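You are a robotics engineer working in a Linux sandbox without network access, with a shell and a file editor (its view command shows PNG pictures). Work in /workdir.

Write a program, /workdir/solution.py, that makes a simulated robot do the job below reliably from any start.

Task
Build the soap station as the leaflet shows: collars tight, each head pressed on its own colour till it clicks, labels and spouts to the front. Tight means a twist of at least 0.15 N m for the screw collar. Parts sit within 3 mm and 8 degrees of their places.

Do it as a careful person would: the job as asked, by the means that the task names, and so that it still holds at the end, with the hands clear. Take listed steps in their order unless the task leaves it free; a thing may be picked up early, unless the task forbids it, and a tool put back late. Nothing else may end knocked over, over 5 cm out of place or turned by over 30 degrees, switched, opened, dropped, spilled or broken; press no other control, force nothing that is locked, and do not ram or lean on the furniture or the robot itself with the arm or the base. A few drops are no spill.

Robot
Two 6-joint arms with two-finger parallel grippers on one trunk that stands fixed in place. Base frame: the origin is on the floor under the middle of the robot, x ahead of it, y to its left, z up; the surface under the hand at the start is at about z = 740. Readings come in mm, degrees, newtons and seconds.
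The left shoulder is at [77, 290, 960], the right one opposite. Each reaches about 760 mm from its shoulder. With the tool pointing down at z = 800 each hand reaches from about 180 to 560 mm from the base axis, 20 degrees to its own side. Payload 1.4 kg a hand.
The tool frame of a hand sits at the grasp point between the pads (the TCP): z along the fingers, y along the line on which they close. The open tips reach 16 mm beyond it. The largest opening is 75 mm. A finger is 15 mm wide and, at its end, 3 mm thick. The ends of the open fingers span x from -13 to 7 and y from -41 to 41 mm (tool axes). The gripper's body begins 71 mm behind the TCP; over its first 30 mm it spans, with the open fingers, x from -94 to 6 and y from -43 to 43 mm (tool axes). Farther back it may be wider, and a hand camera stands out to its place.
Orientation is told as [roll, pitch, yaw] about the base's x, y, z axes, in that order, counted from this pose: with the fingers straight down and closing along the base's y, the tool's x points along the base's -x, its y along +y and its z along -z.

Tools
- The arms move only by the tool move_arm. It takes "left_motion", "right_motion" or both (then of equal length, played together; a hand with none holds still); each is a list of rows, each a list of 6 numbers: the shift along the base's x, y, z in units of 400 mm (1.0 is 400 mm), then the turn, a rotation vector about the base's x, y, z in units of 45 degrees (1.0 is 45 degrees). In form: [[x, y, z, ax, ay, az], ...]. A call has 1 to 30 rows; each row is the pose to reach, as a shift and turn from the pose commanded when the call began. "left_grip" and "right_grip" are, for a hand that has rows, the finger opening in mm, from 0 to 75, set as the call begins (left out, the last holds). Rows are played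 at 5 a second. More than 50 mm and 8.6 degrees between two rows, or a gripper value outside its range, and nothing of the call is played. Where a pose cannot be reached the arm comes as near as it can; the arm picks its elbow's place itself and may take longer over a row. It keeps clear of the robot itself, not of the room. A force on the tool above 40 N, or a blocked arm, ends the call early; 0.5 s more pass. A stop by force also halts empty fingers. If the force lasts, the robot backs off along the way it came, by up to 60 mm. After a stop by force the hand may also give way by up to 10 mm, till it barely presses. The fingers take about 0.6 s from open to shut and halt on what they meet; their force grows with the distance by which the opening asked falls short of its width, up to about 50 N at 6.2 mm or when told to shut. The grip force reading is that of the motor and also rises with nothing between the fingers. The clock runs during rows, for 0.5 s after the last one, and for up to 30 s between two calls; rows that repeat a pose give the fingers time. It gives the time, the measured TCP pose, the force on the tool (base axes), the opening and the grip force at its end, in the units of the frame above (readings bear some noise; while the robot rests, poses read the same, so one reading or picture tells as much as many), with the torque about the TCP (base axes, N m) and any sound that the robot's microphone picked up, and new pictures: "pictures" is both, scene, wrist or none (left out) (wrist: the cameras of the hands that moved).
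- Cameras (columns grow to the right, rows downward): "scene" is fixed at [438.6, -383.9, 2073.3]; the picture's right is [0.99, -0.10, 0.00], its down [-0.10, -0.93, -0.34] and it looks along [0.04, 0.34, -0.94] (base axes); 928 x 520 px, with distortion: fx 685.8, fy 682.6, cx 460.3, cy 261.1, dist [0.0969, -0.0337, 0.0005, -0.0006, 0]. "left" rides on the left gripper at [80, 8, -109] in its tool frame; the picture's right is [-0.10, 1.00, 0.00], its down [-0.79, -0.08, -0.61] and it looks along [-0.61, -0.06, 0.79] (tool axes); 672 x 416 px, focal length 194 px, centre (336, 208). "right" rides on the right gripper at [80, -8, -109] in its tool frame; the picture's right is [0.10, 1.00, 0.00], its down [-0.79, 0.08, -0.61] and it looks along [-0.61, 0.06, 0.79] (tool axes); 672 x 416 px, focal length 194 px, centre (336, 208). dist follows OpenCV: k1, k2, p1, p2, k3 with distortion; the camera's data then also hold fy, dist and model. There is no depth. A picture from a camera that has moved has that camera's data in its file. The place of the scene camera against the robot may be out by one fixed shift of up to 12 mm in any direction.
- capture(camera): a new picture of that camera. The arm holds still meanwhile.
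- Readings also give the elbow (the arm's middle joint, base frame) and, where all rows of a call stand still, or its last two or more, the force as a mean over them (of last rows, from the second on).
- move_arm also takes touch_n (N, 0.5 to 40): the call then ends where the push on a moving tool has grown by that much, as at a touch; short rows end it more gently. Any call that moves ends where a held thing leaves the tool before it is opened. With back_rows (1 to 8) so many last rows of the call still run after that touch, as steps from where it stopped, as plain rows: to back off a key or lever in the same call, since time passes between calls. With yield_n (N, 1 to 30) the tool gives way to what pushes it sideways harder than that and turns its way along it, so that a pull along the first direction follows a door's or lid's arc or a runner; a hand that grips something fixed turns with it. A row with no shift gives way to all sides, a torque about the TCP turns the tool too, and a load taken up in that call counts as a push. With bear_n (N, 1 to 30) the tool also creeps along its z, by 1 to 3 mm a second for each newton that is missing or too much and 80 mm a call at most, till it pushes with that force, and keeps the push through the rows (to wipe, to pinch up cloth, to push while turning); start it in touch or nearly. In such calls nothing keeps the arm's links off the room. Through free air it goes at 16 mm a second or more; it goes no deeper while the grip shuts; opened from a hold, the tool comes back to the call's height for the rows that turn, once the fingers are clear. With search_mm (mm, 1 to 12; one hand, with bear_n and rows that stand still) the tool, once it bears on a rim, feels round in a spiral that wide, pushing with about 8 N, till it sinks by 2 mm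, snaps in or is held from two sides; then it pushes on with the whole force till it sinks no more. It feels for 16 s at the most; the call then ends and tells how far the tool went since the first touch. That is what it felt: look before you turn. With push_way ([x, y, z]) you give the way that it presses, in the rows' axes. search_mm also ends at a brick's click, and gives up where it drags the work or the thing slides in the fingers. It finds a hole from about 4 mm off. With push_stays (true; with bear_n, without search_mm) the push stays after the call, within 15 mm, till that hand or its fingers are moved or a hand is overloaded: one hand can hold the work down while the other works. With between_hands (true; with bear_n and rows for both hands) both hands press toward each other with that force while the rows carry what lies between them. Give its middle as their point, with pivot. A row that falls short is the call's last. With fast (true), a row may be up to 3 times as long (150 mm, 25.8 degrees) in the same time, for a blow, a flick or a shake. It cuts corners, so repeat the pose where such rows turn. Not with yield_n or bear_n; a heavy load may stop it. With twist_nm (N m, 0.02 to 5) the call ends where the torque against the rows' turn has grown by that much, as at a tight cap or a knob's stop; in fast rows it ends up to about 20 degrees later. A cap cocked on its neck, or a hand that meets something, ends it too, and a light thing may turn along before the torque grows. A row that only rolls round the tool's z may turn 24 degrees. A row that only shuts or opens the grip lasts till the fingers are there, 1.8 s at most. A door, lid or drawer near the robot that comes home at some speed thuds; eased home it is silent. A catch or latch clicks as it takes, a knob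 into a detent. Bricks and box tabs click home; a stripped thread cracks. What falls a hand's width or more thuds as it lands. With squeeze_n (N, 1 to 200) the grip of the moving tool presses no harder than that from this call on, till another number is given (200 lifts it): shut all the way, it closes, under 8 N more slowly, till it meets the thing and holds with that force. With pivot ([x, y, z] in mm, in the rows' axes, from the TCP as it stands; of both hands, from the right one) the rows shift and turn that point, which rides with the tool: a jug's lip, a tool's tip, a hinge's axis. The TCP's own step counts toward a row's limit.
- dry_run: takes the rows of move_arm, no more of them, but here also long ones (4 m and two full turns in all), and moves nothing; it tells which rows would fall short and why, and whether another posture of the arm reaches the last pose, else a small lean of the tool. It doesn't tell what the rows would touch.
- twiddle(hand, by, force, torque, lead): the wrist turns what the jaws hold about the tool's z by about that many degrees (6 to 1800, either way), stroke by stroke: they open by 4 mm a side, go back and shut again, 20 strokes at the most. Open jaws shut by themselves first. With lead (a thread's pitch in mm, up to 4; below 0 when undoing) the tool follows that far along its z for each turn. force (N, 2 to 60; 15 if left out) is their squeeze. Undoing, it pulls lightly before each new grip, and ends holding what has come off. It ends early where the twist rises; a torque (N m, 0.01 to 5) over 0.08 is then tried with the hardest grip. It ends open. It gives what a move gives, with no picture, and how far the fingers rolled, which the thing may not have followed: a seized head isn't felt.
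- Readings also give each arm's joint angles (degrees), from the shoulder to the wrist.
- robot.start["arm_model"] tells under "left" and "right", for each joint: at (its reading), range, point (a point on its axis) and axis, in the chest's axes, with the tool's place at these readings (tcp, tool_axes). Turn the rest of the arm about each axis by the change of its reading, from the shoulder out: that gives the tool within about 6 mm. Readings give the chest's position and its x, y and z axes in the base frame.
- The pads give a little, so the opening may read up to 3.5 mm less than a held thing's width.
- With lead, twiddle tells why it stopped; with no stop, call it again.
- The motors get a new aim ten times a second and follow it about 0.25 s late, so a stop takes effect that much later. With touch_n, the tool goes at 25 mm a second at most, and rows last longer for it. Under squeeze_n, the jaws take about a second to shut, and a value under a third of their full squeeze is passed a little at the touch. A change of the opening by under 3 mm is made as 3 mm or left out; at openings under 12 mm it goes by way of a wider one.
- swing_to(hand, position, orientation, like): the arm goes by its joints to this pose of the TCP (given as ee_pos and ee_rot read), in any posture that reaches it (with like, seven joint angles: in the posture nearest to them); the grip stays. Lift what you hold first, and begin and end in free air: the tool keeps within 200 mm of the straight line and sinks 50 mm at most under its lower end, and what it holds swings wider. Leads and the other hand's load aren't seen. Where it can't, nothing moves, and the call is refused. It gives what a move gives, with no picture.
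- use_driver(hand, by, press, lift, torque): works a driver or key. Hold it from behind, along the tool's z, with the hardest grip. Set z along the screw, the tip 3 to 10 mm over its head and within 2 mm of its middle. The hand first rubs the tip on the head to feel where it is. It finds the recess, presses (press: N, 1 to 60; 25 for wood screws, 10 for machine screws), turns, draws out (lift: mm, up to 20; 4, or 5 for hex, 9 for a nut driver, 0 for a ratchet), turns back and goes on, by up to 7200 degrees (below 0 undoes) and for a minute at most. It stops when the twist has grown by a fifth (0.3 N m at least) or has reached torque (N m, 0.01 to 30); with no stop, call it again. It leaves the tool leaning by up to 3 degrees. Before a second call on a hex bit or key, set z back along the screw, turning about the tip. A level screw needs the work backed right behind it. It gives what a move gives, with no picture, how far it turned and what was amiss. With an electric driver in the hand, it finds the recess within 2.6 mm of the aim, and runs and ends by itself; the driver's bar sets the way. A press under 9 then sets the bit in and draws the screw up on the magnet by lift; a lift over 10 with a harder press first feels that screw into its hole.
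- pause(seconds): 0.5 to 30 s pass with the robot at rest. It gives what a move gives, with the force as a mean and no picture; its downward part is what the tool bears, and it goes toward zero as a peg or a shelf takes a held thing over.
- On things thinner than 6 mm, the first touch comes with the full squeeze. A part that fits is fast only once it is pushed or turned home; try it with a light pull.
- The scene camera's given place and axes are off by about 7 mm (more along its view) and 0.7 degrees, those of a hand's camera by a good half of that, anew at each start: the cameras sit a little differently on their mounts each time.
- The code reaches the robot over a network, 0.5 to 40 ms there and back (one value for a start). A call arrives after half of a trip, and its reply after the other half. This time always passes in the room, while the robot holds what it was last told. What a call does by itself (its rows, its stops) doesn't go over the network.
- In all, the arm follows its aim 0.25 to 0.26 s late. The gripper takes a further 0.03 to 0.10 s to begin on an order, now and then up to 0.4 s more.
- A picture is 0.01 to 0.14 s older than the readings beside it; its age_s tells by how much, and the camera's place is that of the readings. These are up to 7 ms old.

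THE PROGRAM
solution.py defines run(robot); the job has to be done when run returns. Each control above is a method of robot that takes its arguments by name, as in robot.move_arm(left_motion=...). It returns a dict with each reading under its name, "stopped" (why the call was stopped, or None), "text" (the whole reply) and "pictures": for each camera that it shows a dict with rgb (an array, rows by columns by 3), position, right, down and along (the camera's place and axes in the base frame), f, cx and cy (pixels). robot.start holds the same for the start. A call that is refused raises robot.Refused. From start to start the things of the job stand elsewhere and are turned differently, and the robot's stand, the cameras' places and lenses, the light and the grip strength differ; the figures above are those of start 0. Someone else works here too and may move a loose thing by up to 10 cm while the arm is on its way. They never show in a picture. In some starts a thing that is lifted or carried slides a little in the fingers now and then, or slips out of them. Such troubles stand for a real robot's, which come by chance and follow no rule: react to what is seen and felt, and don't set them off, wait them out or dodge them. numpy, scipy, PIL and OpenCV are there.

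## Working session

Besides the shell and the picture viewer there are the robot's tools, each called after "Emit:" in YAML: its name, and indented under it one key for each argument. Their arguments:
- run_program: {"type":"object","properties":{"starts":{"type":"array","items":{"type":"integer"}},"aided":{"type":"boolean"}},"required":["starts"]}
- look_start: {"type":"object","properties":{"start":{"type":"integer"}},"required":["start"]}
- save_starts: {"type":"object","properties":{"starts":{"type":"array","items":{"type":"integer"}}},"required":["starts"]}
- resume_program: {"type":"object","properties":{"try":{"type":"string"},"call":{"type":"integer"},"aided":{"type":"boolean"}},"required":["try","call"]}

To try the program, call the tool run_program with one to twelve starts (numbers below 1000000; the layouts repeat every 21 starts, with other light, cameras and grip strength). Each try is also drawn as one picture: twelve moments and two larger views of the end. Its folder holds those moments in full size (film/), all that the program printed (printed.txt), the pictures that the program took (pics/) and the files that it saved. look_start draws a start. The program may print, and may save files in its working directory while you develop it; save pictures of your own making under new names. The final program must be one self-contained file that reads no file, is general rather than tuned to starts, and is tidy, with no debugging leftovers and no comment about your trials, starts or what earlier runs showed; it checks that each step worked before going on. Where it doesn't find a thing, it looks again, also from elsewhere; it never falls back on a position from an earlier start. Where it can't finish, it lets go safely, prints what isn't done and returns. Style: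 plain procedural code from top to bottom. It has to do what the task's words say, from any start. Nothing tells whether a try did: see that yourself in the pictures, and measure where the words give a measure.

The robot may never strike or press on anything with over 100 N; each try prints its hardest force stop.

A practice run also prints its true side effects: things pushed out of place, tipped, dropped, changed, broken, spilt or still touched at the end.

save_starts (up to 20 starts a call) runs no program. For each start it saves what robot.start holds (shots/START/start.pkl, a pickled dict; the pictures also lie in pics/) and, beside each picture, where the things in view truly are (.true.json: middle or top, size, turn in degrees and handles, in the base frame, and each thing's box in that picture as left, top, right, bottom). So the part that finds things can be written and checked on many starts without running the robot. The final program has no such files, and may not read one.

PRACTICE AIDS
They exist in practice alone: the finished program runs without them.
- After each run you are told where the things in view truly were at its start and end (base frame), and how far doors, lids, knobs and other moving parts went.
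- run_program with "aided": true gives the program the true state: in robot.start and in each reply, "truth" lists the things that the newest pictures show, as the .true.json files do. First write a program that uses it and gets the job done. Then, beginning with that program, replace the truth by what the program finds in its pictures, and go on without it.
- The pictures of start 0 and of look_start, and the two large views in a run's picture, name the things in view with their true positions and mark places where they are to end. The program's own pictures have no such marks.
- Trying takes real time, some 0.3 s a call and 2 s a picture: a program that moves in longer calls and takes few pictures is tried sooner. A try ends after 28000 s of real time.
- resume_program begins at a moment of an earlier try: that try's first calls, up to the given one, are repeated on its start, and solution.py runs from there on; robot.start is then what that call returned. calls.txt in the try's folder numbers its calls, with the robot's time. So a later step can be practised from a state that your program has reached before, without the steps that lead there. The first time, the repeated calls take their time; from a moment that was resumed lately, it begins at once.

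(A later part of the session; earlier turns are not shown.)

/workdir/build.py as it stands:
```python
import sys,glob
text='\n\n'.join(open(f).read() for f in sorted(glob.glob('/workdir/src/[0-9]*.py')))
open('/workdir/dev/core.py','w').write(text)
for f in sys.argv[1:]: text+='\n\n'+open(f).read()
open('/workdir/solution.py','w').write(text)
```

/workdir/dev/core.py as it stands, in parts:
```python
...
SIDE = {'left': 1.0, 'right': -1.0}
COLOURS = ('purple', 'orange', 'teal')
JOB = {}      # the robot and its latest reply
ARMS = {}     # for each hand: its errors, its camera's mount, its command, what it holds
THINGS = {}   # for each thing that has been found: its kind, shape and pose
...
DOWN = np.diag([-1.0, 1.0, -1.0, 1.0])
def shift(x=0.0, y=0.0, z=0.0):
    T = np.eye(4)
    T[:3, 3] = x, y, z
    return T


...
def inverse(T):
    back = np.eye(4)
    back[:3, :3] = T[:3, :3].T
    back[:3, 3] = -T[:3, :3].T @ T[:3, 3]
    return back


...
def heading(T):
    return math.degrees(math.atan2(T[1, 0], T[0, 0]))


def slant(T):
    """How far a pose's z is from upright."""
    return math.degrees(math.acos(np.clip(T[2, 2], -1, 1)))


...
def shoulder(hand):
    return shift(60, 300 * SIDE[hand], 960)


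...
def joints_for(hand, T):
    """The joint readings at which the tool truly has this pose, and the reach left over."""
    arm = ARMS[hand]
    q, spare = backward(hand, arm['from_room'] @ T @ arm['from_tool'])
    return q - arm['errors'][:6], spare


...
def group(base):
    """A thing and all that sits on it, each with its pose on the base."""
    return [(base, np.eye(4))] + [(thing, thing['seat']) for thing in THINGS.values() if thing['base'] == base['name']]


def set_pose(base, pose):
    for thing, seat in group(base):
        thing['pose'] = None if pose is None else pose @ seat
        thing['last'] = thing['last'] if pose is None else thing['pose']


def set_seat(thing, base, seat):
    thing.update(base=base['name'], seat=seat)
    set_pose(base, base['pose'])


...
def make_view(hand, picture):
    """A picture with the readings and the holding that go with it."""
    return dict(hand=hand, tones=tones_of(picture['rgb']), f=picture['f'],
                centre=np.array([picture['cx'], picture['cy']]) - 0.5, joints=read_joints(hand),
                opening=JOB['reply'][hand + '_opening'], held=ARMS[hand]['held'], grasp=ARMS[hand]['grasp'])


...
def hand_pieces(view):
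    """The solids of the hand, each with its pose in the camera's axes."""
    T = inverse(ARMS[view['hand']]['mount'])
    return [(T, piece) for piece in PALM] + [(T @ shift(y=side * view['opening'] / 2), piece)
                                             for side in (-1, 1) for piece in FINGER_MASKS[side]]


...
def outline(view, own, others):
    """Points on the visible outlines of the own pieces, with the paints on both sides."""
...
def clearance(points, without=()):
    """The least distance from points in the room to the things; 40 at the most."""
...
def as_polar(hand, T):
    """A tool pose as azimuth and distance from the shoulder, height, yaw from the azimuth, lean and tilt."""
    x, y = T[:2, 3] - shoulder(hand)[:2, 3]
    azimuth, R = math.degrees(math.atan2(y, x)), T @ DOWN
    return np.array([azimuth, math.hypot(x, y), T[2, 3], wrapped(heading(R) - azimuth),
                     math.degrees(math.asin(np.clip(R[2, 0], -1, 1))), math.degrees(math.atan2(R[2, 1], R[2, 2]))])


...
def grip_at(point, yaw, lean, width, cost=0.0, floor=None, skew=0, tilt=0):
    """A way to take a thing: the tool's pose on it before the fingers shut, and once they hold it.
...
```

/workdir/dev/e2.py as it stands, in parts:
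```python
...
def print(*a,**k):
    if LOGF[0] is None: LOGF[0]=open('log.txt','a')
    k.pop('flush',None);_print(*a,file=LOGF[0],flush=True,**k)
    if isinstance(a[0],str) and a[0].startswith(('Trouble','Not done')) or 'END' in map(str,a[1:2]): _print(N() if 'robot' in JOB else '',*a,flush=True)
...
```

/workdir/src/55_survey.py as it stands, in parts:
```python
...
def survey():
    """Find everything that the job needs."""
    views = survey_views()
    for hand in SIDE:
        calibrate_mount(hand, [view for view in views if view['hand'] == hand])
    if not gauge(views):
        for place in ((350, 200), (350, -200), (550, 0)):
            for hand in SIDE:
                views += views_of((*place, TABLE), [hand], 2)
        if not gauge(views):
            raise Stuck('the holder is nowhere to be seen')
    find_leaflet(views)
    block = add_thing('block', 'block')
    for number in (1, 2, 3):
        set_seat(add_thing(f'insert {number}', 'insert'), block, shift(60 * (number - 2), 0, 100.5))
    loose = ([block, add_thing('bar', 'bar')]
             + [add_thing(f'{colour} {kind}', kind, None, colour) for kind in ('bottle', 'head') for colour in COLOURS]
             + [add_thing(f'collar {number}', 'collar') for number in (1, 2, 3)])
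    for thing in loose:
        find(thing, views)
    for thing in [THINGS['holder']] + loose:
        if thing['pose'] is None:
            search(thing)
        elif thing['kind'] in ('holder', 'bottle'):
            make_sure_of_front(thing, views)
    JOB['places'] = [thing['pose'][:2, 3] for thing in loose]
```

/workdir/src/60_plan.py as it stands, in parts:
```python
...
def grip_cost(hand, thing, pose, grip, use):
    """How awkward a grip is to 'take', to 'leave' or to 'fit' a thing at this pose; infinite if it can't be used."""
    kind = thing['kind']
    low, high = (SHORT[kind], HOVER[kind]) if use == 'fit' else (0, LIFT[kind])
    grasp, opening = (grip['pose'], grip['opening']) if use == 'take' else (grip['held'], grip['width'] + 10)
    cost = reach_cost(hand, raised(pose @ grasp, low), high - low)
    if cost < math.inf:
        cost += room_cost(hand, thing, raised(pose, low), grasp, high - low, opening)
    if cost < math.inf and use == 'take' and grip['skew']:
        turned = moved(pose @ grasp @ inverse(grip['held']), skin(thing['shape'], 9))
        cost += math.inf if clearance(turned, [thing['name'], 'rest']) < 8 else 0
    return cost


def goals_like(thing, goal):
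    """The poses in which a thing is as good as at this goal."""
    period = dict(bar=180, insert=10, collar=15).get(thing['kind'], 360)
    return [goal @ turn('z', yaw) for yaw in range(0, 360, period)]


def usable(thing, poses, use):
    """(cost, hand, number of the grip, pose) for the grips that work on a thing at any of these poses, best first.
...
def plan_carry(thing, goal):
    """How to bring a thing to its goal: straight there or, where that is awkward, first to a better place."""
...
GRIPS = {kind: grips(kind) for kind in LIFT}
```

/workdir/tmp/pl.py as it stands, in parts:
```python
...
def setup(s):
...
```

```bash
cd /workdir; cat dev/e2.py; cat dev/e1.py | head -60; cat dev/aid.py; cat tmp/lg.sh; cat tmp/pl.py; cat tmp/w1.py; cat tmp/d6.py
```

```text
# development wrappers: logging, snapshots, resuming
import pickle,json,glob
RESUME=json.load(open('/workdir/tmp/resume.json')) if os.path.exists('/workdir/tmp/resume.json') else {}
_print=print;LOGF=[None]
def print(*a,**k):
    if LOGF[0] is None: LOGF[0]=open('log.txt','a')
    k.pop('flush',None);_print(*a,file=LOGF[0],flush=True,**k)
    if isinstance(a[0],str) and a[0].startswith(('Trouble','Not done')) or 'END' in map(str,a[1:2]): _print(N() if 'robot' in JOB else '',*a,flush=True)
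def N(): return JOB['robot'].n+JOB.get('n0',0)
def truth_of(kind_name,near=None):
    ts=[t for t in JOB.get('truth',[]) if kind_name in t['name']]
    return min(ts,key=lambda t:np.linalg.norm(np.subtract(t['centre'],near))) if ts else None
TN=dict(bottle='bottle',bar='locking bar',insert='pump insert',collar='collar',head='pump head')
_look=look
def look(hand):
    pic=JOB['robot'].capture(camera=hand);v=make_view(hand,pic['pictures'][hand]);v['n']=N()
    if 'truth' in pic:
        JOB['truth']=pic['truth'];h=truth_of('station holder',(0,0,0))
        if h: JOB['H']=shift(*h['centre'][:2],740)@turn('z',h['yaw'])
        th=JOB.get('part')
        if th and 'H' in JOB and not JOB.get('quiet'):
            t=truth_of(TN[th['kind']],tool(hand)[:3,3])
            if t: print(f"    {N()} TRUE {t['name']} on holder",moved(inverse(JOB['H']),t['centre'])[:2],'foot',t['foot_top_z'][0]-740,'yaw',round(wrapped(t['yaw']-heading(JOB['H']))),'tilt',t['tilt'],flush=True)
    return v
_send=send
def send(hand,commands,may_stop=False,**o):
    try: return _send(hand,commands,may_stop,**o)
    finally:
        r=JOB['reply']
        if JOB.get('loud') or r['stopped'] or r.get('heard') or 'out of reach' in r['text']:
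            T=true_pose(hand,backward(hand,inverse(shoulder(hand))@ARMS[hand]['command'])[0],ARMS[hand]['errors']);p=tool(hand)
            print(f"      {N()} z {p[2,3]-740:.1f} lag",-shortfall(hand,T)[3:]+ARMS[hand]['trim'][3:],'yaw',round(as_polar(hand,p)[3]),'F',r[hand+'_contact_force'],'Mz',r[hand+'_torque'][2],'op',r[hand+'_opening'],r['stopped'] or '',r.get('heard') or '','OOR' if 'out of reach' in r['text'] else '',flush=True)
def traced(name,loud=None,quiet=None,show=lambda *a:''):
    f=globals()[name]
    def g(*a,**k):
        old=JOB.get('loud'),JOB.get('quiet'),VERBOSE[0];t0=time.process_time()
        if loud is not None: JOB['loud']=loud
        if quiet is not None: JOB['quiet']=quiet;VERBOSE[0]=not quiet
        print(f'{N()} {name}',show(*a),flush=True)
        try: return f(*a,**k)
        finally: JOB['loud'],JOB['quiet'],VERBOSE[0]=old
    globals()[name]=g
def _show_take(hand,thing,grip):
    JOB['part']=thing;return f"{hand} {thing['name']} w{grip['width']} {as_polar(hand,thing['pose']@grip['pose'])} in thing {as_polar('left',shoulder('left')@shift(300)@grip['pose'])[3:]}"
traced('take',show=_show_take);traced('survey',quiet=True);traced('search',quiet=True,show=lambda t:t['name']);traced('take_stock',quiet=True)
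traced('lower',loud=True);traced('push_down',loud=True);traced('press',show=lambda t,s:t['name']);traced('tighten',loud=True);traced('line_up',loud=False,show=lambda h,s:as_polar(h,THINGS['holder']['pose']@s@ARMS[h]['grasp']));traced('check');traced('set_down');traced('let_go',loud=False)
traced('make_sure_of_front',quiet=True,show=lambda t,v:t['name']);traced('check_label',quiet=True)
_see_station=see_station
def see_station(view,*a):
    st,d=_see_station(view,*a)
    if view['held']:
        P=inverse(st)@camera(view)@inverse(view['grasp']@ARMS[view['hand']]['mount']);msg=''
        th=THINGS[view['held']];t=truth_of(TN[th['kind']],tool(view['hand'])[:3,3]) if 'H' in JOB else None
        if t:
            c=corners_of(th['shape']);e=moved(P,(c.min(0)+c.max(0))/2)-moved(inverse(JOB['H']),t['centre'])
            a=heading(inverse(st)@tool(view['hand'])@DOWN);msg=f"ERR {th['kind']} {moved(turn('z',-a),e)} lean {as_polar(view['hand'],tool(view['hand']))[4]:.0f}"
        print('    EST',view['held'],P[:3,3],round(heading(P),1),msg)
    return st,d
_see_held=see_held
def see_held(view,*a):
    _see_held(view,*a)
    print('    HELD z',round((tool(view['hand'])@inverse(view['grasp']))[2,3]-740,1))
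_recover=recover
def recover():
    if JOB.get('saved')==N(): return _recover()
    JOB['saved']=N();pickle.dump((ARMS,THINGS,{},JOB['places']),open(f'state_{N():04d}.pkl','wb'));print(N(),'state',round(JOB['reply']['time_s']),'s cpu',round(time.process_time()),flush=True)
    _recover()
_run=run
def run(robot):
    robot=Log(robot)
    if RESUME and robot.start['time_s']>1:
        A,T,R,P=pickle.load(open(f"/workdir/{RESUME['try']}/state_{RESUME['call']:04d}.pkl",'rb'));ARMS.update(A);THINGS.update(T)
        for a in A.values(): a.setdefault('shut',False)
        for t in T.values():
            for k,v in dict(tried=[],seen=True,fast=True,clicked=False,turned=0,votes=np.array([9.,0,0,0])).items(): t.setdefault(k,v)
        JOB.update(robot=robot,reply=robot.start,places=P,n0=RESUME['call']);fresh()
        global survey,begin
        survey=lambda:None;begin=lambda r:None
    if 'EXPERIMENT' in globals(): return EXPERIMENT(robot)
    _run(robot);print(N(),'END',round(JOB['reply']['time_s']),'s; fitted',len(group(THINGS['holder']))-1)
def pieces_of(thing,T): return [(T,p) for p in thing['shape']]
def fresh():
    for n,t in list(THINGS.items()):
        t['shape']=add_thing(n,t['kind'],t['pose'],t['colour'])['shape'];THINGS[n]=t
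def save_state(name):
    import pickle;pickle.dump((ARMS,THINGS,JOB['robot'].n),open('/workdir/tmp/'+name+'.pkl','wb'))
def load_state(robot,name):
    import pickle;A,T,n=pickle.load(open('/workdir/tmp/'+name+'.pkl','rb'));ARMS.update(A);THINGS.update(T);JOB.update(robot=robot,reply=robot.start);fresh()
_fit_things=fit_things
VERBOSE=[True]
def fit_things(view,members,guess,doubt,**o):
    r=_fit_things(view,members,guess,doubt,**o)
    if VERBOSE[0]:
        names=[t['name'] for t,_ in members]
        print('   ',view.get('n'),'fit',names[0],len(names),round(r['share'],2),round(r['length']),untwist(inverse(guess)@r['pose']),flush=True)
        view.setdefault('items',[]).append(([(r['in_camera']@P,p) for t,P in members for p in t['shape']],surroundings(view,names)))
        overlay(view,view['items'],f"{view['n']:03d}")
    return r
import sys,os,time;sys.path.insert(0,'/workdir/dev')
from log import Log
np.set_printoptions(precision=1,suppress=True,linewidth=170)
COL={'soap':'purple','lotion':'orange','gel':'teal'}
def from_truth(ts):
    k=dict(insert=0,collar=0,head=0)
    for t in ts:
        n=t['name'];T=shift(*t['centre'][:2],t['foot_top_z'][0])@turn('z',t['yaw'])
        if n=='soap station holder': add_thing('holder','holder',T)
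        elif n=='locking bar': add_thing('bar','bar',T)
        elif n=='pump holder': add_thing('block','block',T)
        elif 'bottle' in n: c=COL[n.split()[0]];add_thing(c+' bottle','bottle',T,c)
        elif n=='pump insert': k['insert']+=1;add_thing(f"insert {k['insert']}",'insert',raised(T,95.5))
        elif n=='screw collar': k['collar']+=1;add_thing(f"collar {k['collar']}",'collar',T)
        elif n=='pump head': c=COLOURS[k['head']];k['head']+=1;add_thing(c+' head','head',T@shift(y=13.2),c)
def say(tag,hand,T=None):
    r=JOB['reply'];e=''
    if T is not None: row=as_row(T,tool(hand));e=f'err {row[:3]*400} {row[3:]*45}'
    print(JOB['robot'].n,tag,e,'F',r[hand+'_contact_force'],'M',r[hand+'_torque'],'op',r[hand+'_opening'],r[hand+'_grasp_force'],r['stopped'] or '',{k:v for k,v in r.items() if not k.startswith(('left_','right_','chest','pictures','text','stopped','truth','time_s'))} or '',flush=True)
def overlay(view,items,name,sc=2.5):
    im=np.clip(view['tones'][...,0]*190,0,255).astype(np.uint8)
    im=view['rgb'][:,:,::-1] if 'rgb' in view else np.dstack([im]*3)
    im=cv2.resize(np.ascontiguousarray(im[:300,120:560]),None,fx=sc,fy=sc,interpolation=cv2.INTER_CUBIC)
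    for k,(own,others) in enumerate(items):
        for u in outline(view,own,others)['pixels']: cv2.circle(im,tuple(np.round(((u-[120,0]+.5)*sc-.5)*16).astype(int)),12,[(0,255,0),(255,255,0),(0,0,255)][k%3],-1,cv2.LINE_AA,4)
    os.makedirs('ov',exist_ok=True);cv2.imwrite(f'ov/{name}.jpg',im)
_make_view=make_view
def make_view(hand,picture):
    return dict(_make_view(hand,picture),rgb=picture['rgb'],n=getattr(JOB.get('robot'),'n',0))
def saved_truth(s):
    import json;ts={}
    for c in('scene','left','right'):
        for t in json.load(open(f'/workdir/shots/{s}/pics/000_{c}.true.json'))['things']: ts[t['name'],tuple(t['centre'])]=t
    from_truth(ts.values())
_say=say
def say(tag,hand,T=None):
    JOB['reply']={k:v for k,v in JOB['reply'].items() if 'allow a turn' not in k};_say(tag,hand,T)
#!/bin/bash
# lg.sh run from to : log lines between two call numbers, without the step-by-step lines unless LOUD=1
awk -v a=$2 -v b=$3 -v loud=${LOUD:-0} '{ if ($1 ~ /^[0-9]+$/) n=$1; if (n>=a && n<=b && (loud==1 || $2!="z" || $0 ~ /stopped|snap|thud|OOR/)) print substr($0,1,170)}' runs/$1/log.txt
exec(open('/workdir/tmp/sv.py').read())
def setup(s):
    st=pickle.load(open(f'/workdir/shots/{s}/start.pkl','rb'));begin(types.SimpleNamespace(start=st))
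    ts=[]
    for t in lay.things(s)+(lay.things(s+21) if s+21<40 else [])+[t for r in RUNS if int(r.split('start')[1])%21==s for t in load(r,False)[0][3]['truth']]:
        if not any(u['name']==t['name'] and np.linalg.norm(np.subtract(u['centre'],t['centre']))<8 for u in ts): ts.append(t)
    from_truth(ts);globals()['meets_body']=lambda h,p:False
    for t in THINGS.values(): t['votes']=np.array([9.,0,0,0])
    P=[THINGS[f'insert {i}']['pose'] for i in (1,2,3) if f'insert {i}' in THINGS]
    if 'block' not in THINGS:
        d=max((a[:2,3]-b[:2,3] for a in P for b in P),key=np.linalg.norm);add_thing('block','block',shift(*np.mean([p[:2,3] for p in P],0),740)@turn('z',math.degrees(math.atan2(d[1],d[0]))))
    add_thing('rest','rest',upright(THINGS['bar']['pose'],TABLE));JOB['places']=[t['pose'][:2,3] for t in THINGS.values() if t['kind']!='stand']
    L={0:(776,190,-52),2:(792,52,-80),3:(756,-124,-84),5:(776,92,-88),7:(772,40,-96),9:(724,-48,-88),14:(784,228,-100),16:(696,-272,-92),17:(784,172,-84),18:(706,212,-44),19:(680,276,-40)}
    if s in L: add_thing('leaflet','leaflet',shift(*L[s][:2],740)@turn('z',L[s][2]))
if __name__=='__main__':
  for s in (range(int(sys.argv[1]),21,2) if len(sys.argv)<3 else map(int,sys.argv[2:])):
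    setup(s);H=THINGS['holder'];t0=time.time();out=''
    order=sorted(range(3),key=lambda i:-np.linalg.norm(moved(H['pose'],((i-1)*PITCH,0,0))[:2]))
    steps=[(COLOURS[i]+' bottle',i) for i in order]+[('bar',1)]+[(f'{k} {n+1}',i) for k in('insert','collar') for n,i in enumerate(order)]+[(COLOURS[i]+' head',i) for i in order]
    for name,i in steps:
        if name not in THINGS: out+=' ?';continue
        th=THINGS[name];seat=shift((i-1)*PITCH,0,SEATS[th['kind']])
        for k in range(3):
            p=plan_carry(th,H['pose']@seat)
            if p is None: out+=f' {name}:NONE';break
            a=as_polar(p["hand"],p["goal"]@p["grip"]["held"])
            out+=f" {th['kind'][:2]}{p['hand'][0].upper()}{'*RELAY' if p.get('relay') else ''}{'n' if p['grip']['width']==24 else ''}:{p['cost']:.0f}/{a[4]:.0f}"+(f"t{a[5]:.0f}" if abs(a[5])>1 else "")+(f"s{p[chr(103)+chr(114)+chr(105)+chr(112)][chr(115)+chr(107)+chr(101)+chr(119)]}" if p["grip"]["skew"] else "")
            if not p.get('relay'): seat=inverse(H['pose'])@p['goal'];break
            set_pose(th,p['goal'])
        set_seat(th,H,seat)
    print(s,out,round(time.time()-t0),'s',flush=True)
exec(open('/workdir/tmp/d6.py').read().split('if __name__')[0])
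import re,inspect
src=open('/workdir/dev/core.py').read();a=src.index('def fit(view');b=src.index('def fit_things')
exec(src[a:b].replace('0.15 ** 2','WP[0] ** 2').replace("    doubt = np.linalg.inv(weighted","    WP[1]=change[6]\n    doubt = np.linalg.inv(weighted"));WP=[2,0];VERBOSE[0]=False
for run in sys.argv[1:]:
    C=load(run);L=open(run+'/log.txt').read();out={}
    for m in re.finditer(r"^(\d+) take (\w+) (\w+ head|collar \d) w",L,re.M):
        n0,hand,name=int(m[1]),m[2],m[3];state(run,n0)
        if name not in THINGS or THINGS[name]['pose'] is None: continue
        for t in THINGS.values(): t.setdefault('tried',[])
        fresh();th=THINGS[name];caps=[c[0] for c in C[n0+1:n0+14] if c[1]=='capture'][:2];pose=th['pose'];o=[]
        for n in caps:
            v=view_at(C,n,hand);WP[0]=2;r=fit_thing(v,th,on_table(pose,4,3),pose,slide=12,sway=(.1,.1));w=WP[1];pose=r['pose']
            WP[0]=.15;r2=fit_thing(v,th,on_table(pose,4,3)+spread((0,0,0,0,0,2.3)),pose)
            if r['share']>.3: o.append(f"{w:5.2f}/{r2['pose'][2,3]-740:4.1f}")
        out.setdefault(name[:6],[]).append(' '.join(o))
    print(run[-8:]);[print('   ',k,' | '.join(v)) for k,v in sorted(out.items())]
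exec(open('/workdir/dev/off.py').read())
import glob
def state(run,n):
    f=[x for x in sorted(glob.glob(f'{run}/state_*.pkl')) if int(x[-8:-4])<=n][-1]
    A,T,R,P=pickle.load(open(f,'rb'));ARMS.update(A);THINGS.clear();THINGS.update(T);JOB['places']=P
if __name__=='__main__':
  run='runs/027_start81';C=load(run);ims=[];VERBOSE[0]=False
  for n in (79,149):
    state(run,n-1);v=view_at(C,n,'left');th=THINGS['bar']
    for sl,sw in ((9,(.3,1.5)),(21,(1,4))):
        r=fit_things(v,group(th),th['pose'],on_table(th['pose'],4,4),slide=sl,sway=sw);print(n,r['share'],r['length'],untwist(inverse(th['pose'])@r['pose']))
        ims.append(drawn(v,[(pieces_of(th,r['in_camera']),surroundings(v,['bar'])),(pieces_of(th,inverse(camera(v))@th['pose']),surroundings(v,['bar']))],(0,0,672,300),1.15))
  montage(ims,2,'tmp/m.png')
```

```bash
cd /workdir; cat dev/off.py; cat dev/log.py; cat tmp/sv.py; cat tmp/lay.py; ls runs | tail -30; df -h /workdir | tail -1
```

```text
"offline helpers"
import sys,pickle,types;sys.path.insert(0,'/workdir/dev');sys.path.insert(0,'/workdir/tmp')
exec(open('/workdir/dev/core.py').read());exec(open('/workdir/dev/aid.py').read());exec(open('/workdir/dev/e1.py').read())
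from log import load
from m import montage
def view_at(C,n,h):
    k=max(i for i in range(n+1) if h+'_ee_pos' in C[i][3]);JOB['reply']=C[k][3];return dict(make_view(h,C[n][3]['pictures'][h]),n=n)
def drawn(view,items,box=(120,0,560,300),sc=2,gamma=.7):
    x0,y0,x1,y1=box
    im=cv2.resize(np.ascontiguousarray((255*(view['rgb'][y0:y1,x0:x1,::-1]/255)**gamma).astype(np.uint8)),None,fx=sc,fy=sc,interpolation=cv2.INTER_CUBIC)
    for k,(own,others) in enumerate(items):
        for u in outline(view,own,others)['pixels']: cv2.circle(im,tuple(np.round(((u-[x0,y0]+.5)*sc-.5)*16).astype(int)),14,[(0,255,0),(255,255,0),(0,0,255)][k%3],-1,cv2.LINE_AA,4)
    return im
import os,pickle,time,numpy as np,cv2
class Log:
    "dev wrapper: records each call and reply in calls.pkl"
    def __init__(s,robot):
        s.r=robot;s.start=robot.start;s.Refused=robot.Refused;os.makedirs('im',exist_ok=True);s.f=open('calls.pkl','wb');s.n=0
        s.dump('start',{},robot.start)
    def dump(s,name,kw,rep):
        rep=dict(rep)
        for c,p in rep.get('pictures',{}).items(): cv2.imwrite(f'im/{s.n:03d}_{c}.png',p['rgb'][:,:,::-1],[cv2.IMWRITE_PNG_COMPRESSION,1])
        rep['pictures']={c:{k:v for k,v in p.items() if k!='rgb'} for c,p in rep.get('pictures',{}).items()}
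        pickle.dump((s.n,name,kw,rep),s.f);s.f.flush()
    def __getattr__(s,name):
        def f(**kw):
            rep=getattr(s.r,name)(**kw);s.n+=1;s.dump(name,kw,rep);return rep
        return f
def load(run,rgb=True):
    out=[]
    with open(run+'/calls.pkl','rb') as f:
        while True:
            try: c=pickle.load(f)
            except EOFError: break
            if rgb:
                for cam,p in c[3]['pictures'].items():
                    im=cv2.imread(f'{run}/im/{c[0]:03d}_{cam}.png')
                    if im is not None: p['rgb']=im[:,:,::-1].copy()
            out.append(c)
    return out
exec(open('/workdir/dev/off.py').read());VERBOSE[0]=False
import glob,lay
RUNS=sorted(glob.glob('/workdir/runs/022_*'))
def opened(run):
    C=load(run);begin(types.SimpleNamespace(start=C[0][3]))
    views=[view_at(C,n,c[2]['camera']) for n,c in enumerate(C) if c[1]=='capture' and c[2]['camera']!='scene']
    s=int(run.split('start')[1]);ts=[]
    for t in C[0][3].get('truth',[])+lay.things(s%21):
        if not any(u['name']==t['name'] and np.linalg.norm(np.subtract(u['centre'],t['centre']))<8 for u in ts): ts.append(t)
    return C,views,ts
def true_poses(ts):
    keep=dict(THINGS);THINGS.clear();from_truth(ts);out=dict(THINGS);THINGS.clear();THINGS.update(keep);return out
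def calibrated(run,things=True):
    C,views,ts=opened(run);L,R,T=pickle.load(open('/workdir/tmp/cal22.pkl','rb'))[run]
    ARMS['left'].update(L);ARMS['right'].update(R)
    if 'block' not in T:
        P=[T[f'insert {i}'][2] for i in (1,2,3)];d=max((a[:2,3]-b[:2,3] for a in P for b in P),key=np.linalg.norm)
        T['block']=('block',None,shift(*np.mean([p[:2,3] for p in P],0),740)@turn('z',math.degrees(math.atan2(d[1],d[0]))))
    for n,(k,c,p) in T.items():
        if things or n=='holder': add_thing(n,k,p,c)
    return views,T
import pickle,cv2,numpy as np,json
def things(s):
    out={}
    for c in ('scene','left','right'):
        for t in json.load(open(f'shots/{s}/pics/000_{c}.true.json'))['things']:
            out[(t['name'],tuple(t['centre']))]=t
    return list(out.values())
if __name__=='__main__':
  ims=[]
  names=set()
  for s in range(21):
    im=np.full((330,440,3),255,np.uint8)
    P=lambda x,y:(int(220-y*0.3),int(310-x*0.3))
    for y in(300,-300):
        cv2.circle(im,P(60,y),4,(0,0,0),-1)
        cv2.circle(im,P(60,y),int(550*.3),(200,200,200),1)
    T=things(s)+things(s+21 if s+21<40 else s)
    for t in T:
        names.add(t['name'])
        c=t['centre'];sz=t['size'];a=np.radians(t['yaw'])
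        R=np.array([[np.cos(a),-np.sin(a)],[np.sin(a),np.cos(a)]])
        pts=[P(*(c[:2]+R@np.array([i*sz[0]/2,j*sz[1]/2]))) for i,j in((1,1),(1,-1),(-1,-1),(-1,1))]
        col={'soap bottle':(150,0,150),'lotion bottle':(0,120,255),'gel bottle':(150,150,0),'pump head':(0,0,255),'screw collar':(0,160,0),'soap station holder':(255,0,0)}.get(t['name'],(0,0,0))
        cv2.polylines(im,[np.array(pts)],True,col,1)
        cv2.line(im,P(*c[:2]),P(*(c[:2]+R@np.array([0,-45]))),col,1)
    cv2.putText(im,str(s),(10,30),0,1,(0,0,255),2)
    ims.append(im)
    h=[t for t in T if t['name']=='soap station holder'][0]
    b=[t for t in T if t['name']=='locking bar'][0]
    print(s,h['centre'],h['yaw'],b['centre'],b['yaw'],[t['centre'][:2] for t in things(s) if t['name']=='pump insert'], set(t['foot_top_z'][0] for t in T))
  print(names)
  ims+= [ims[0]*0]*3
  cv2.imwrite('tmp/lay.png',np.vstack([np.hstack(ims[i:i+4]) for i in range(0,24,4)]))
022_start42
022_start44
022_start45
022_start47
022_start49
022_start51
022_start56
022_start58
022_start59
022_start60
022_start61
023_start16
023_start22
023_start4
023_start9
024_start16
025_start16
026_start9
027_start63
027_start68
027_start70
027_start73
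027_start77
027_start81
028_start1
029_start63
030_start102
030_start84
030_start91
030_start94
/dev/vda        252G  4.7G   77G   6% /
```

```bash
cd /workdir; python build.py dev/aid.py dev/e1.py dev/e2.py; export OMP_NUM_THREADS=1; (timeout 560 python tmp/pl.py 0 > tmp/pl0.txt 2>&1 &) ; timeout 560 python tmp/pl.py 1 > tmp/pl1.txt 2>&1; sleep 5; sort -n tmp/pl0.txt tmp/pl1.txt | cut -c1-230
```

```text
0  boL:4/40 boL:2/20 boR:0/0 baL:6/30 inL:23/70 inR:23/78 inR:24/85 coR:10/40 coR:3/20 coR:5/40 heL*RELAY:12/-30 heR:7/40 heL:11/-20 heR:2/20 48 s
1  boL:0/0 boL:5/40 boLn:16/50 baL:6/0 inR:21/50 inR:20/40 inR:20/40 coL:5/40 coL:2/-10 coR:3/20 heL:16/50 heL:13/-10 heL:2/20 39 s
2  boLn:9/30 boL:1/10 boLn:10/50 baR:14/45s-10 inR:20/40 inR:20/40 inR:19/30 coR:4/-20 coR:4/30 coR:3/20 heL*RELAY:8/0 heL:4/40 heL:8/0 heL:8/-20 27 s
3  boL:2/10 boL:5/50 boL*RELAY:3/30 boR:0/0 baR:7/45 inR:20/40 inR:20/40 inR:20/40 coR:4/30 coR:3/20 coR:2/10 heL:2/20 heL*RELAY:4/10 heR:3/20 heL*RELAY:7/0 heL:4/30 43 s
4  boL:3/-10 boL:1/10 boL:1/0 baL:6/30 inR:20/40 inR:19/30 inR:19/30 coL:1/0 coR:4/30 coR:3/20 heL:1/10 heL:1/10 heL:2/20 41 s
5  boL:5/50 boL:6/60 boL:6/10 baL:18/45s18 inR:20/40 inR:21/50 inR:20/40 coL:4/30 coL:5/40 coR:5/40 heL:4/40 heL:14/0 heL:3/20 19 s
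6  boL:3/10 boL:0/0 boLn:9/40 baL:12/45s10 inR:19/30 inR:20/40 inR:20/40 coL:3/20 coL:5/40 coR:4/30 heL:3/30 heL:5/40 heL:2/20 26 s
7  boLn:7/20 boLn:15/78 boL*RELAY:5/40 boL:1/10 baL:41/47t24s10 inR:21/50 inR:21/50 inR:21/50 coR:3/20 coR:5/40 coR:4/30 heL:3/30 heL:2/10 heL:2/20 95 s
8  boL:6/60 boL:3/30 boLn:9/40 baL:11/50 inR:20/40 inR:20/40 inR:21/50 coR:4/30 coR:3/20 coR:3/-10 heL:4/30 heL:3/30 heL:4/40 17 s
9  boL:4/40 boL:3/20 boL:3/30 baR:4/15 inR:20/40 inR:20/40 inR:19/30 coR:1/0 coR:1/0 coR:1/0 heL*RELAY:13/-10 heR:11/50 heR:4/40 heR:3/30 52 s
10  boL:1/0 boL:2/20 boLn:11/50 baL:19/50s18 inR:21/50 inR:20/40 inR:20/40 coL:3/20 coR:4/30 coR:3/20 heL:3/10 heL:2/20 heL*RELAY:4/0 heL:4/30 19 s
11  boL:7/20 boL:4/30 boLn:7/20 baL:7/-30 inR:20/40 inR:19/30 inR:18/20 coL:3/20 coR:10/-10 coR:3/20 heL:6/20 heL:2/20 heL:3/30 32 s
12  boL:14/-10 boRn:8/-20 boL:5/10 baR:13/45s-10 inR:21/40 inR:19/30 inR:20/40 coR:5/40 coR:3/20 coR:4/30 heL:2/20 heL*RELAY:5/0 heL:4/40 heL:13/50 26 s
13  boL*RELAY:8/60 boL:1/10 boL:4/30 boL:6/0 baL:7/38 inR:21/50 inR:21/50 inR:22/50 coL:5/40 coR:4/30 coR:3/20 heL:2/20 heL:2/20 heL:3/20 29 s
14  boLn:7/20 boL:4/40 boL:1/0 baL:22/45s26 inR:22/60 inR:21/50 inR:20/40 coL:4/-20 coL:2/10 coL:3/20 heL:7/-20 heL:6/0 heL:6/-10 25 s
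15  boR:1/10 boL*RELAY:6/40 boL:1/10 boL:3/30 baR:13/45s-10 inR:18/20 inR:20/40 inR:19/30 coR:3/20 coR:4/30 coR:3/20 heR:4/30 heL:4/20 heL:3/30 28 s
16  boL:6/60 boR:0/0 boLn:10/50 baR:3/0 inR:19/30 inR:20/40 inR:20/40 coR:1/0 coR:1/0 coR:2/10 heR:3/30 heR:2/20 heR:4/10 53 s
17  boL:0/0 boL*RELAY:6/50 boL:1/0 boLn:8/30 baL:12/45s10 inR:21/50 inR:20/40 inR:19/30 coL:2/10 coL:4/30 coR:4/30 heL*RELAY:2/0 heL:2/20 heL:2/20 heL:3/30 32 s
18  boL:4/20 boL:1/10 boL:0/0 baL:6/30 inR:23/78 inR:23/78 inR:23/78 coR:5/40 coR:5/40 coR:5/40 heL:10/-20 heL:6/-20 heL:14/50 30 s
19  boLn:7/10 boL:0/0 boL:0/0 baL:6/15 inL:23/78 inR:27/85 inR:24/85 coR:4/30 coR:3/20 coR:3/20 heL:4/-30 heL:3/0 heL:0/0 39 s
20  boL*RELAY:5/0 boL:5/40 boL:5/-20 boL:3/30 baR:15/45s-10 inR:20/40 inR:20/40 inR:20/40 coR:2/10 coR:4/30 coR:3/20 heL:6/40 heL:3/30 heL:4/30 25 s
```

View /workdir/tmp/lay.png

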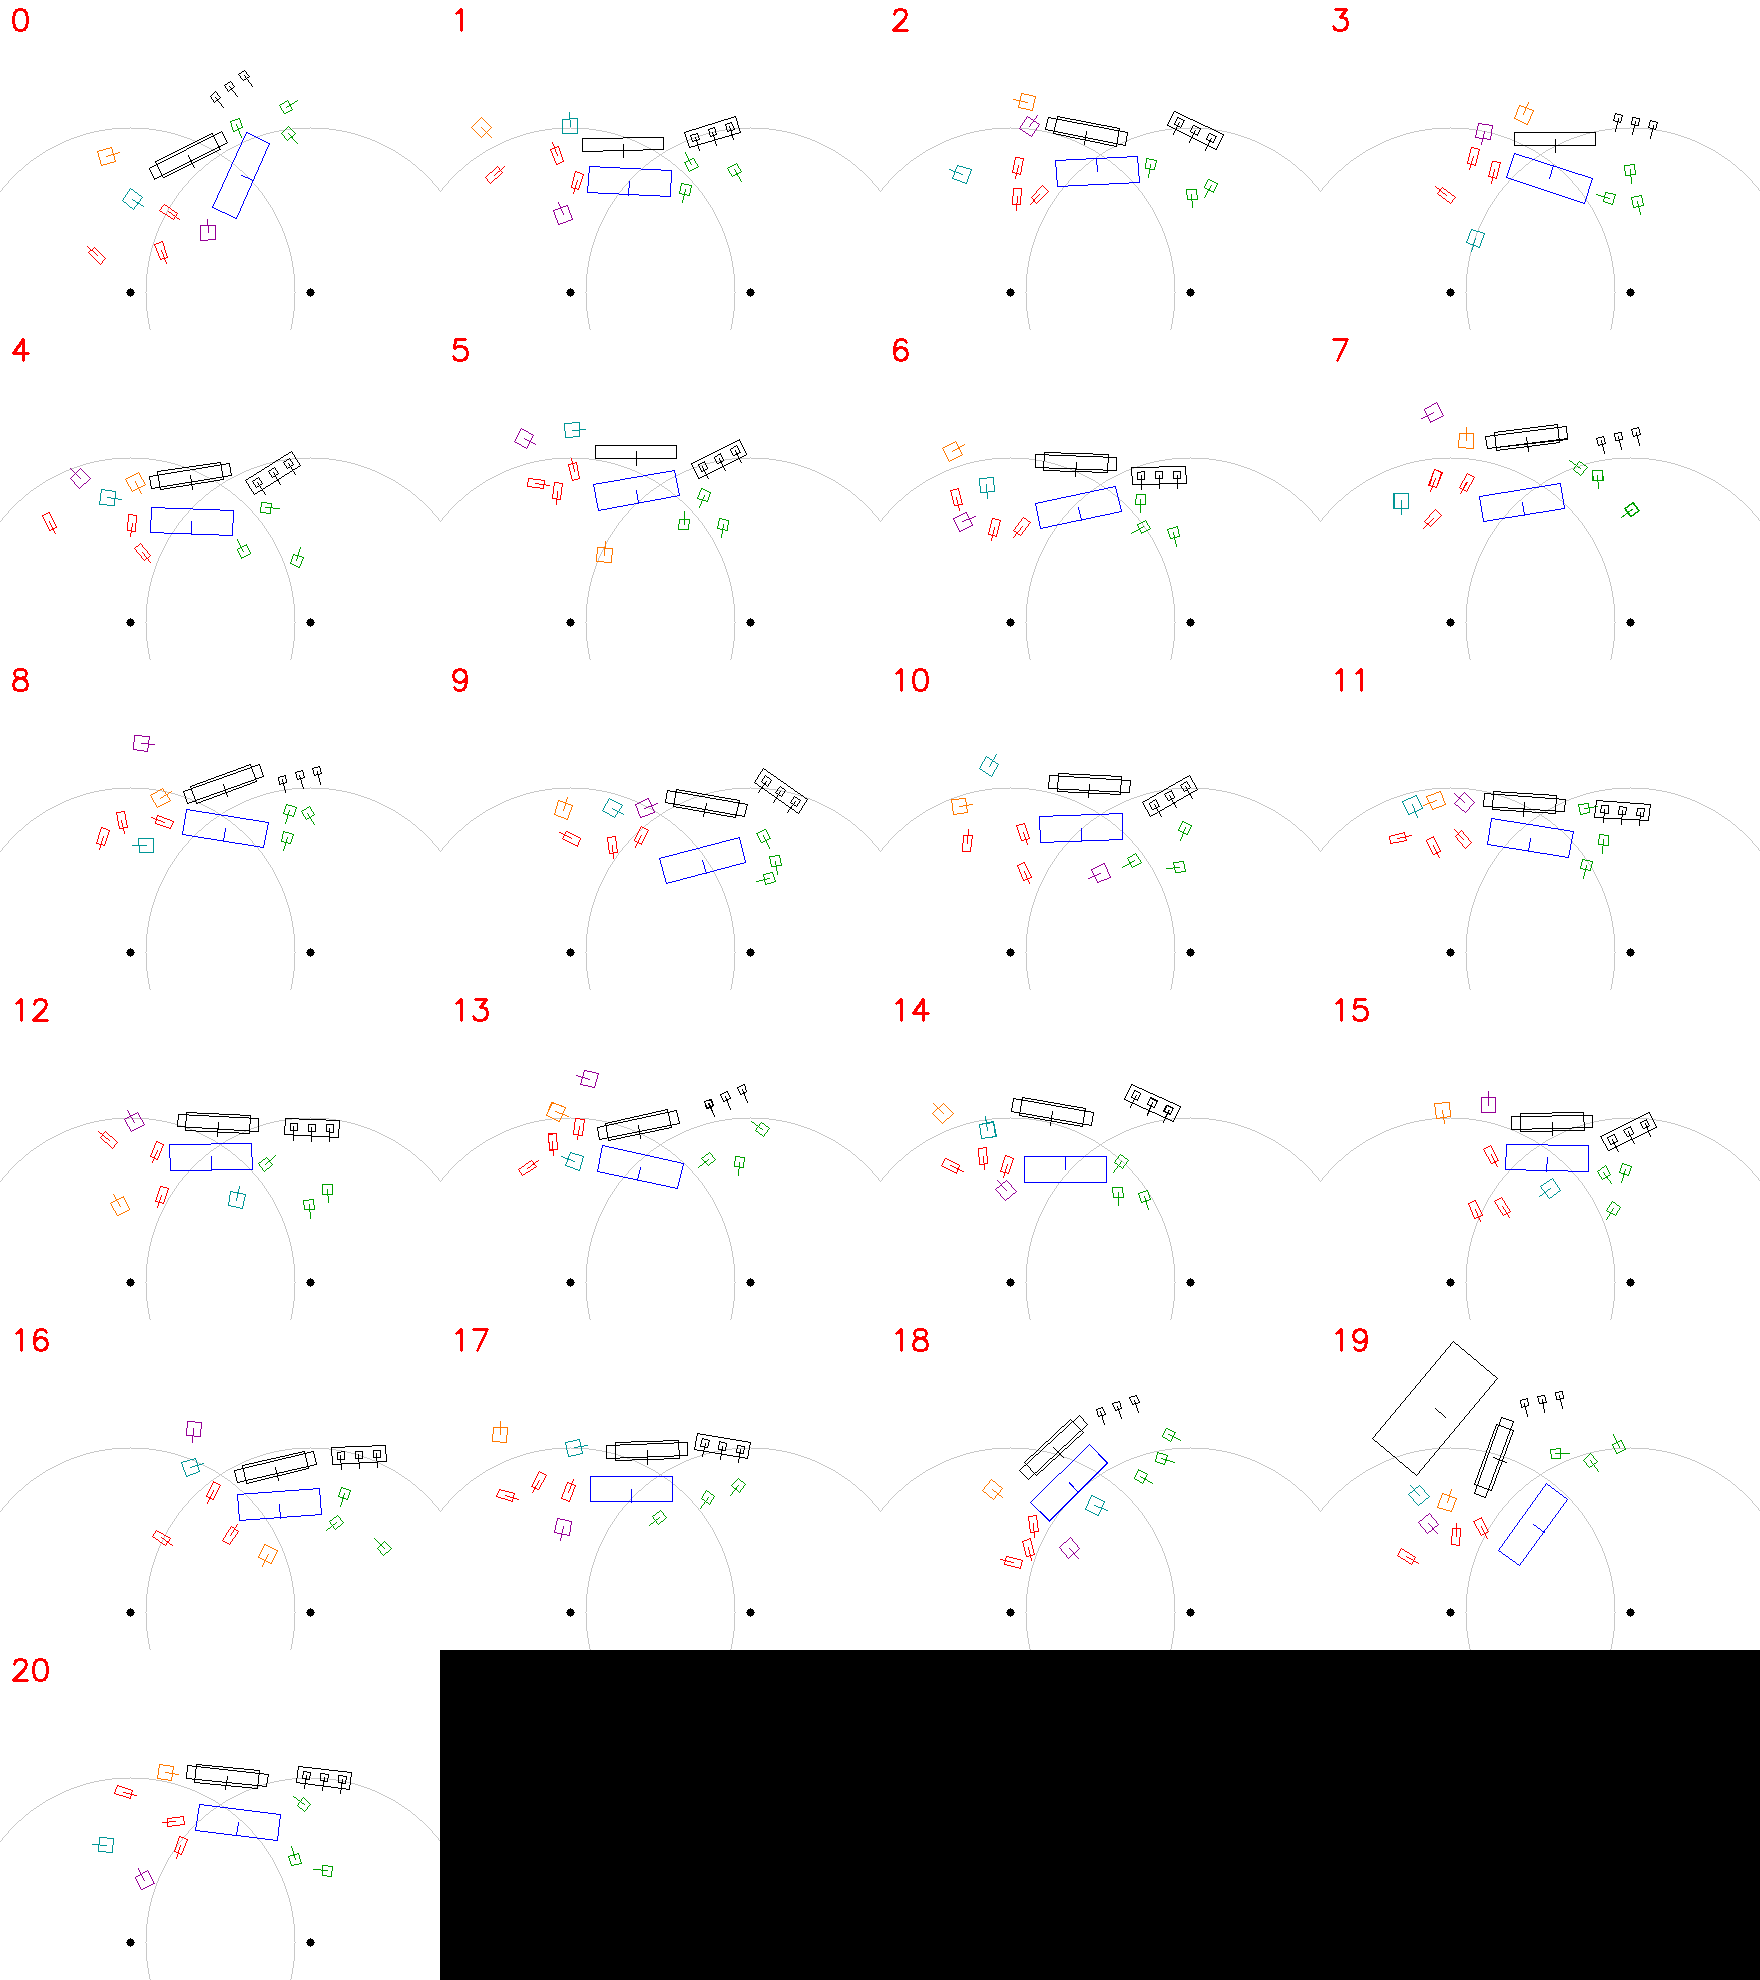

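```bash
cd /workdir; cat > tmp/vp.py <<'E'
exec(open('/workdir/tmp/pl.py').read().split("if __name__")[0])
setup(1);H=THINGS['holder']
for i,c in enumerate(COLOURS):
    if c+' bottle' in THINGS: set_seat(THINGS[c+' bottle'],H,shift((i-1)*75,0,12))
bar=THINGS['bar'];bar['hand']='left';goal=H['pose']@shift(z=102)
for lean in (0,15,30,38,45,50):
    g=grip_at((0,0,0),0,lean,42,0,-5)['held'];ARMS['left'].update(held='bar',grasp=g)
    out=''
    for back,up in ((0,42),(0,80),(70,42),(140,42)):
      out+=f' | b{back} u{up}:'
      for aside in (0,40,70,100,140):
        T=goal@shift(-back,aside,up)@g
        v=make_view('left',JOB['robot'].start['pictures']['left']);v.update(joints=joints_for('left',T)[0],opening=42)
        eye=T@ARMS['left']['mount'];C=inverse(eye)@H['pose']
        own=[(C@P,p) for t,P in group(H) for p in t['shape']]
        others=hand_pieces(v)+[(inverse(g@ARMS['left']['mount']),bar['shape'][0])]
        t0=time.time();e=outline(v,own,others);out+=f" {e['weights'].sum():4.0f}"
    print(lean,out,round(time.time()-t0,3))
E
OMP_NUM_THREADS=1 python tmp/vp.py; for r in 027_start68 027_start77 030_start94 030_start91 030_start84 030_start102; do echo $r; grep -E "ERR bar|take .* bar" runs/$r/log.txt | cut -c1-150 | head -9; done
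```

```text
0  | b0 u42:   98  227  258  413  591 | b0 u80:   50  203  240  342  556 | b70 u42:   88  157  201  289  437 | b140 u42:   30  100  110  142  235 0.012
15  | b0 u42:   46  203  196  324  512 | b0 u80:   91  163  200  275  452 | b70 u42:   85  192  205  314  471 | b140 u42:    8  107  119  184  257 0.011
30  | b0 u42:   38  151  202  255  403 | b0 u80:   16   62  197  209  333 | b70 u42:   39  123  194  248  488 | b140 u42:   70  103  139  176  309 0.012
38  | b0 u42:    7  113  183  216  283 | b0 u80:   43   34  108  188  209 | b70 u42:    7   80  150  215  378 | b140 u42:   35   56   93  151  278 0.011
45  | b0 u42:    3    2  120  162  173 | b0 u80:    2    3    0   44  130 | b70 u42:    4    3   75  150  206 | b140 u42:    4    4   32   86  150 0.011
50  | b0 u42:    0    0    0   59   70 | b0 u80:    0    0    0    0    0 | b70 u42:    0    0    0   38   86 | b140 u42:    0    0    0   23   57 0.012
027_start68
130 take left bar w54.5 [-20.3 611.6 764.3 -43.9  45.    0. ] in thing [-155.4   45.     0. ]
166 take left bar w42.0 [-22.1 619.4 766.2 -67.5  45.3  14.3] in thing [179.6  45.   14. ]
172 take left bar w42.0 [-20.4 612.4 764.3 -46.   45.    0. ] in thing [-180.   45.    0.]
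027_start77
164 take left bar w54.5 [-13.8 575.9 764.3 -61.7  45.    0. ] in thing [-155.4   45.     0. ]
236 take left bar w42.0 [-14.1 579.  768.2 -86.5  15.3  14.2] in thing [179.6  15.   14. ]
242 take left bar w42.0 [-14.  567.2 765.  -60.8  38.    0. ] in thing [-180.   38.    0.]
030_start94
243 take left bar w42 [-25.5 607.8 763.7 -49.9  50.    0. ] in thing [-162.4   50.     0. ]
    EST bar [ -0.6  40.4 140.1] -179.4 ERR bar [-5.  -0.6  1.6] lean 49
    EST bar [  1.7 -39.1 141.2] -179.4 ERR bar [ 0.1  0.  -0.3] lean 50
    EST bar [ -2.3  -0.5 137.1] -179.4 ERR bar [-3.1  1.5 -0.4] lean 50
    EST bar [  0.1  40.  143.6] 178.6 ERR bar [-5.2 -0.3  1. ] lean 51
    EST bar [ -0.5 -41.7 141.9] 179.9 ERR bar [-3.1 -1.6  0.4] lean 51
    EST bar [ -1.8  -0.1 132.6] 179.1 ERR bar [-4.7 -1.   0.1] lean 51
    EST bar [ -0.6  39.7 143.7] -179.4 ERR bar [-5.9  0.   0.2] lean 52
    EST bar [ -1.9 -40.5 141.9] -179.7 ERR bar [-3.6 -1.3  0.3] lean 52
030_start91
164 take left bar w42 [-23.2 651.8 768.5 -68.3  47.4  24. ] in thing [171.4  47.4  24. ]
    EST bar [ -1.9  39.7 141.4] 177.0 ERR bar [ 2.  -0.4  2.8] lean 47
    EST bar [ -2.4 -42.9 139.7] 179.3 ERR bar [ 2.4 -0.5  0.1] lean 47
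    EST bar [ -3.4  -3.7 130.5] 179.4 ERR bar [-0.4 -0.7 -5.1] lean 47
    EST bar [ -3.2  38.2 142.1] -179.3 ERR bar [ 0.2 -1.8 -0.5] lean 48
    EST bar [ -2.2 -43.4 139.9] 179.9 ERR bar [ 1.2 -2.9 -0.6] lean 48
    EST bar [ -3.   -2.2 135.3] -179.2 ERR bar [-0.3 -1.7 -1.3] lean 48
    EST bar [ -3.3  36.9 141.9] -179.0 ERR bar [-0.7 -1.2  0.3] lean 48
    EST bar [ -2.6 -43.9 139.9] 179.3 ERR bar [ 0.8 -1.6  0.3] lean 48
030_start84
138 take left bar w42 [-23.9 495.2 765.5 -39.2  30.    0. ] in thing [-180.   30.    0.]
    EST bar [  0.5  38.2 143.6] 179.3 ERR bar [ 1.9 -1.7  0. ] lean 30
    EST bar [ -1.5 -38.7 144. ] 179.6 ERR bar [2.1 0.2 0.5] lean 30
    EST bar [ -2.3  -3.5 134.9] -179.8 ERR bar [ 1.9 -0.5 -0.6] lean 30
030_start102
137 take left bar w42 [-15.  571.3 765.5 -32.2  30.    0. ] in thing [-180.   30.    0.]
    EST bar [ -0.4  38.5 135.8] 179.6 ERR bar [ 1.7 -1.9  0.2] lean 30
    EST bar [ -3.1 -41.1 142.7] 179.9 ERR bar [ 1.9 -0.7  0.2] lean 29
    EST bar [ -2.9  -2.9 137.1] -179.8 ERR bar [ 1.4 -1.5  0.5] lean 29
```

```bash
cd /workdir; cp -r src tmp/src_v3; python - <<'E'
import re
p='src/60_plan.py';s=open(p).read()
s=s.replace("""        cost += math.inf if clearance(turned, [thing['name'], 'rest']) < 8 else 0
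    return cost
""","""        cost += math.inf if clearance(turned, [thing['name'], 'rest']) < 8 else 0
    if kind == 'bar' and use == 'fit':
        cost += 1.5 * max(0, slant(grasp @ DOWN) - 28)   # a hand that leans far sees little past the bar
    return cost
""")
open(p,'w').write(s)
p='src/55_survey.py';s=open(p).read()
s=s.replace("""    JOB['places'] = [thing['pose'][:2, 3] for thing in loose]""","""    JOB['places'] = [thing['pose'][:2, 3] for thing in loose] + [JOB['robot'].start[hand + '_ee_pos'][:2] for hand in SIDE]""")
open(p,'w').write(s)
p='tmp/pl.py';s=open(p).read()
s=s.replace("if t['kind']!='stand']\n","if t['kind']!='stand']+[st[h+'_ee_pos'][:2] for h in SIDE]\n")
open(p,'w').write(s)
E
python build.py dev/aid.py dev/e1.py dev/e2.py
cat > tmp/pb.py <<'E'
exec(open('/workdir/tmp/pl.py').read().split("if __name__")[0])
for s in (range(int(sys.argv[1]),21,2) if len(sys.argv)<3 else map(int,sys.argv[2:])):
    setup(s);H=THINGS['holder'];t0=time.time();out=''
    for i,c in enumerate(COLOURS):
        if c+' bottle' in THINGS: set_seat(THINGS[c+' bottle'],H,shift((i-1)*75,0,12))
    th=THINGS['bar'];seat=shift(0,0,102)
    puts=usable(th,goals_like(th,H['pose']@seat),'fit');g=GRIPS['bar'][puts[0][2]]
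    out+=f"best fit {puts[0][0]:.0f} lean {as_polar('left',shoulder('left')@shift(300)@g['held'])[4]:.0f} x{g['held'][0,3]:.0f}|"
    for k in range(3):
        p=plan_carry(th,H['pose']@seat)
        if p is None: out+=' NONE';break
        a=as_polar(p["hand"],p["goal"]@p["grip"]["held"])
        out+=f" {p['hand'][0].upper()}{'*RELAY' if p.get('relay') else ''}:{p['cost']:.0f}/{a[4]:.0f}"+(f"t{a[5]:.0f}" if abs(a[5])>1 else "")+(f"s{p['grip']['skew']}" if p["grip"]["skew"] else "")
        if not p.get('relay'): break
        out+=f" to {p['goal'][:2,3]} {heading(p['goal']):.0f}";set_pose(th,p['goal'])
    print(s,out,round(time.time()-t0),'s',flush=True)
E
export OMP_NUM_THREADS=1; (timeout 560 python tmp/pb.py 0 > tmp/pl0.txt 2>&1 &) ; timeout 560 python tmp/pb.py 1 > tmp/pl1.txt 2>&1; sleep 15; sort -n tmp/pl0.txt tmp/pl1.txt | cut -c1-230
```

```text
0 best fit 3 lean 15 x-2| L:9/30 26 s
1 best fit 3 lean 0 x0| L:6/0 27 s
2 best fit 4 lean 15 x-2| L:36/14t17 407 s
3 best fit 3 lean 15 x-2| R:17/30s-10 17 s
4 best fit 3 lean 0 x0| L:6/15 29 s
5 best fit 4 lean 15 x-2| L:38/38s26 406 s
6 best fit 3 lean 15 x-2| L:23/30s26 14 s
```

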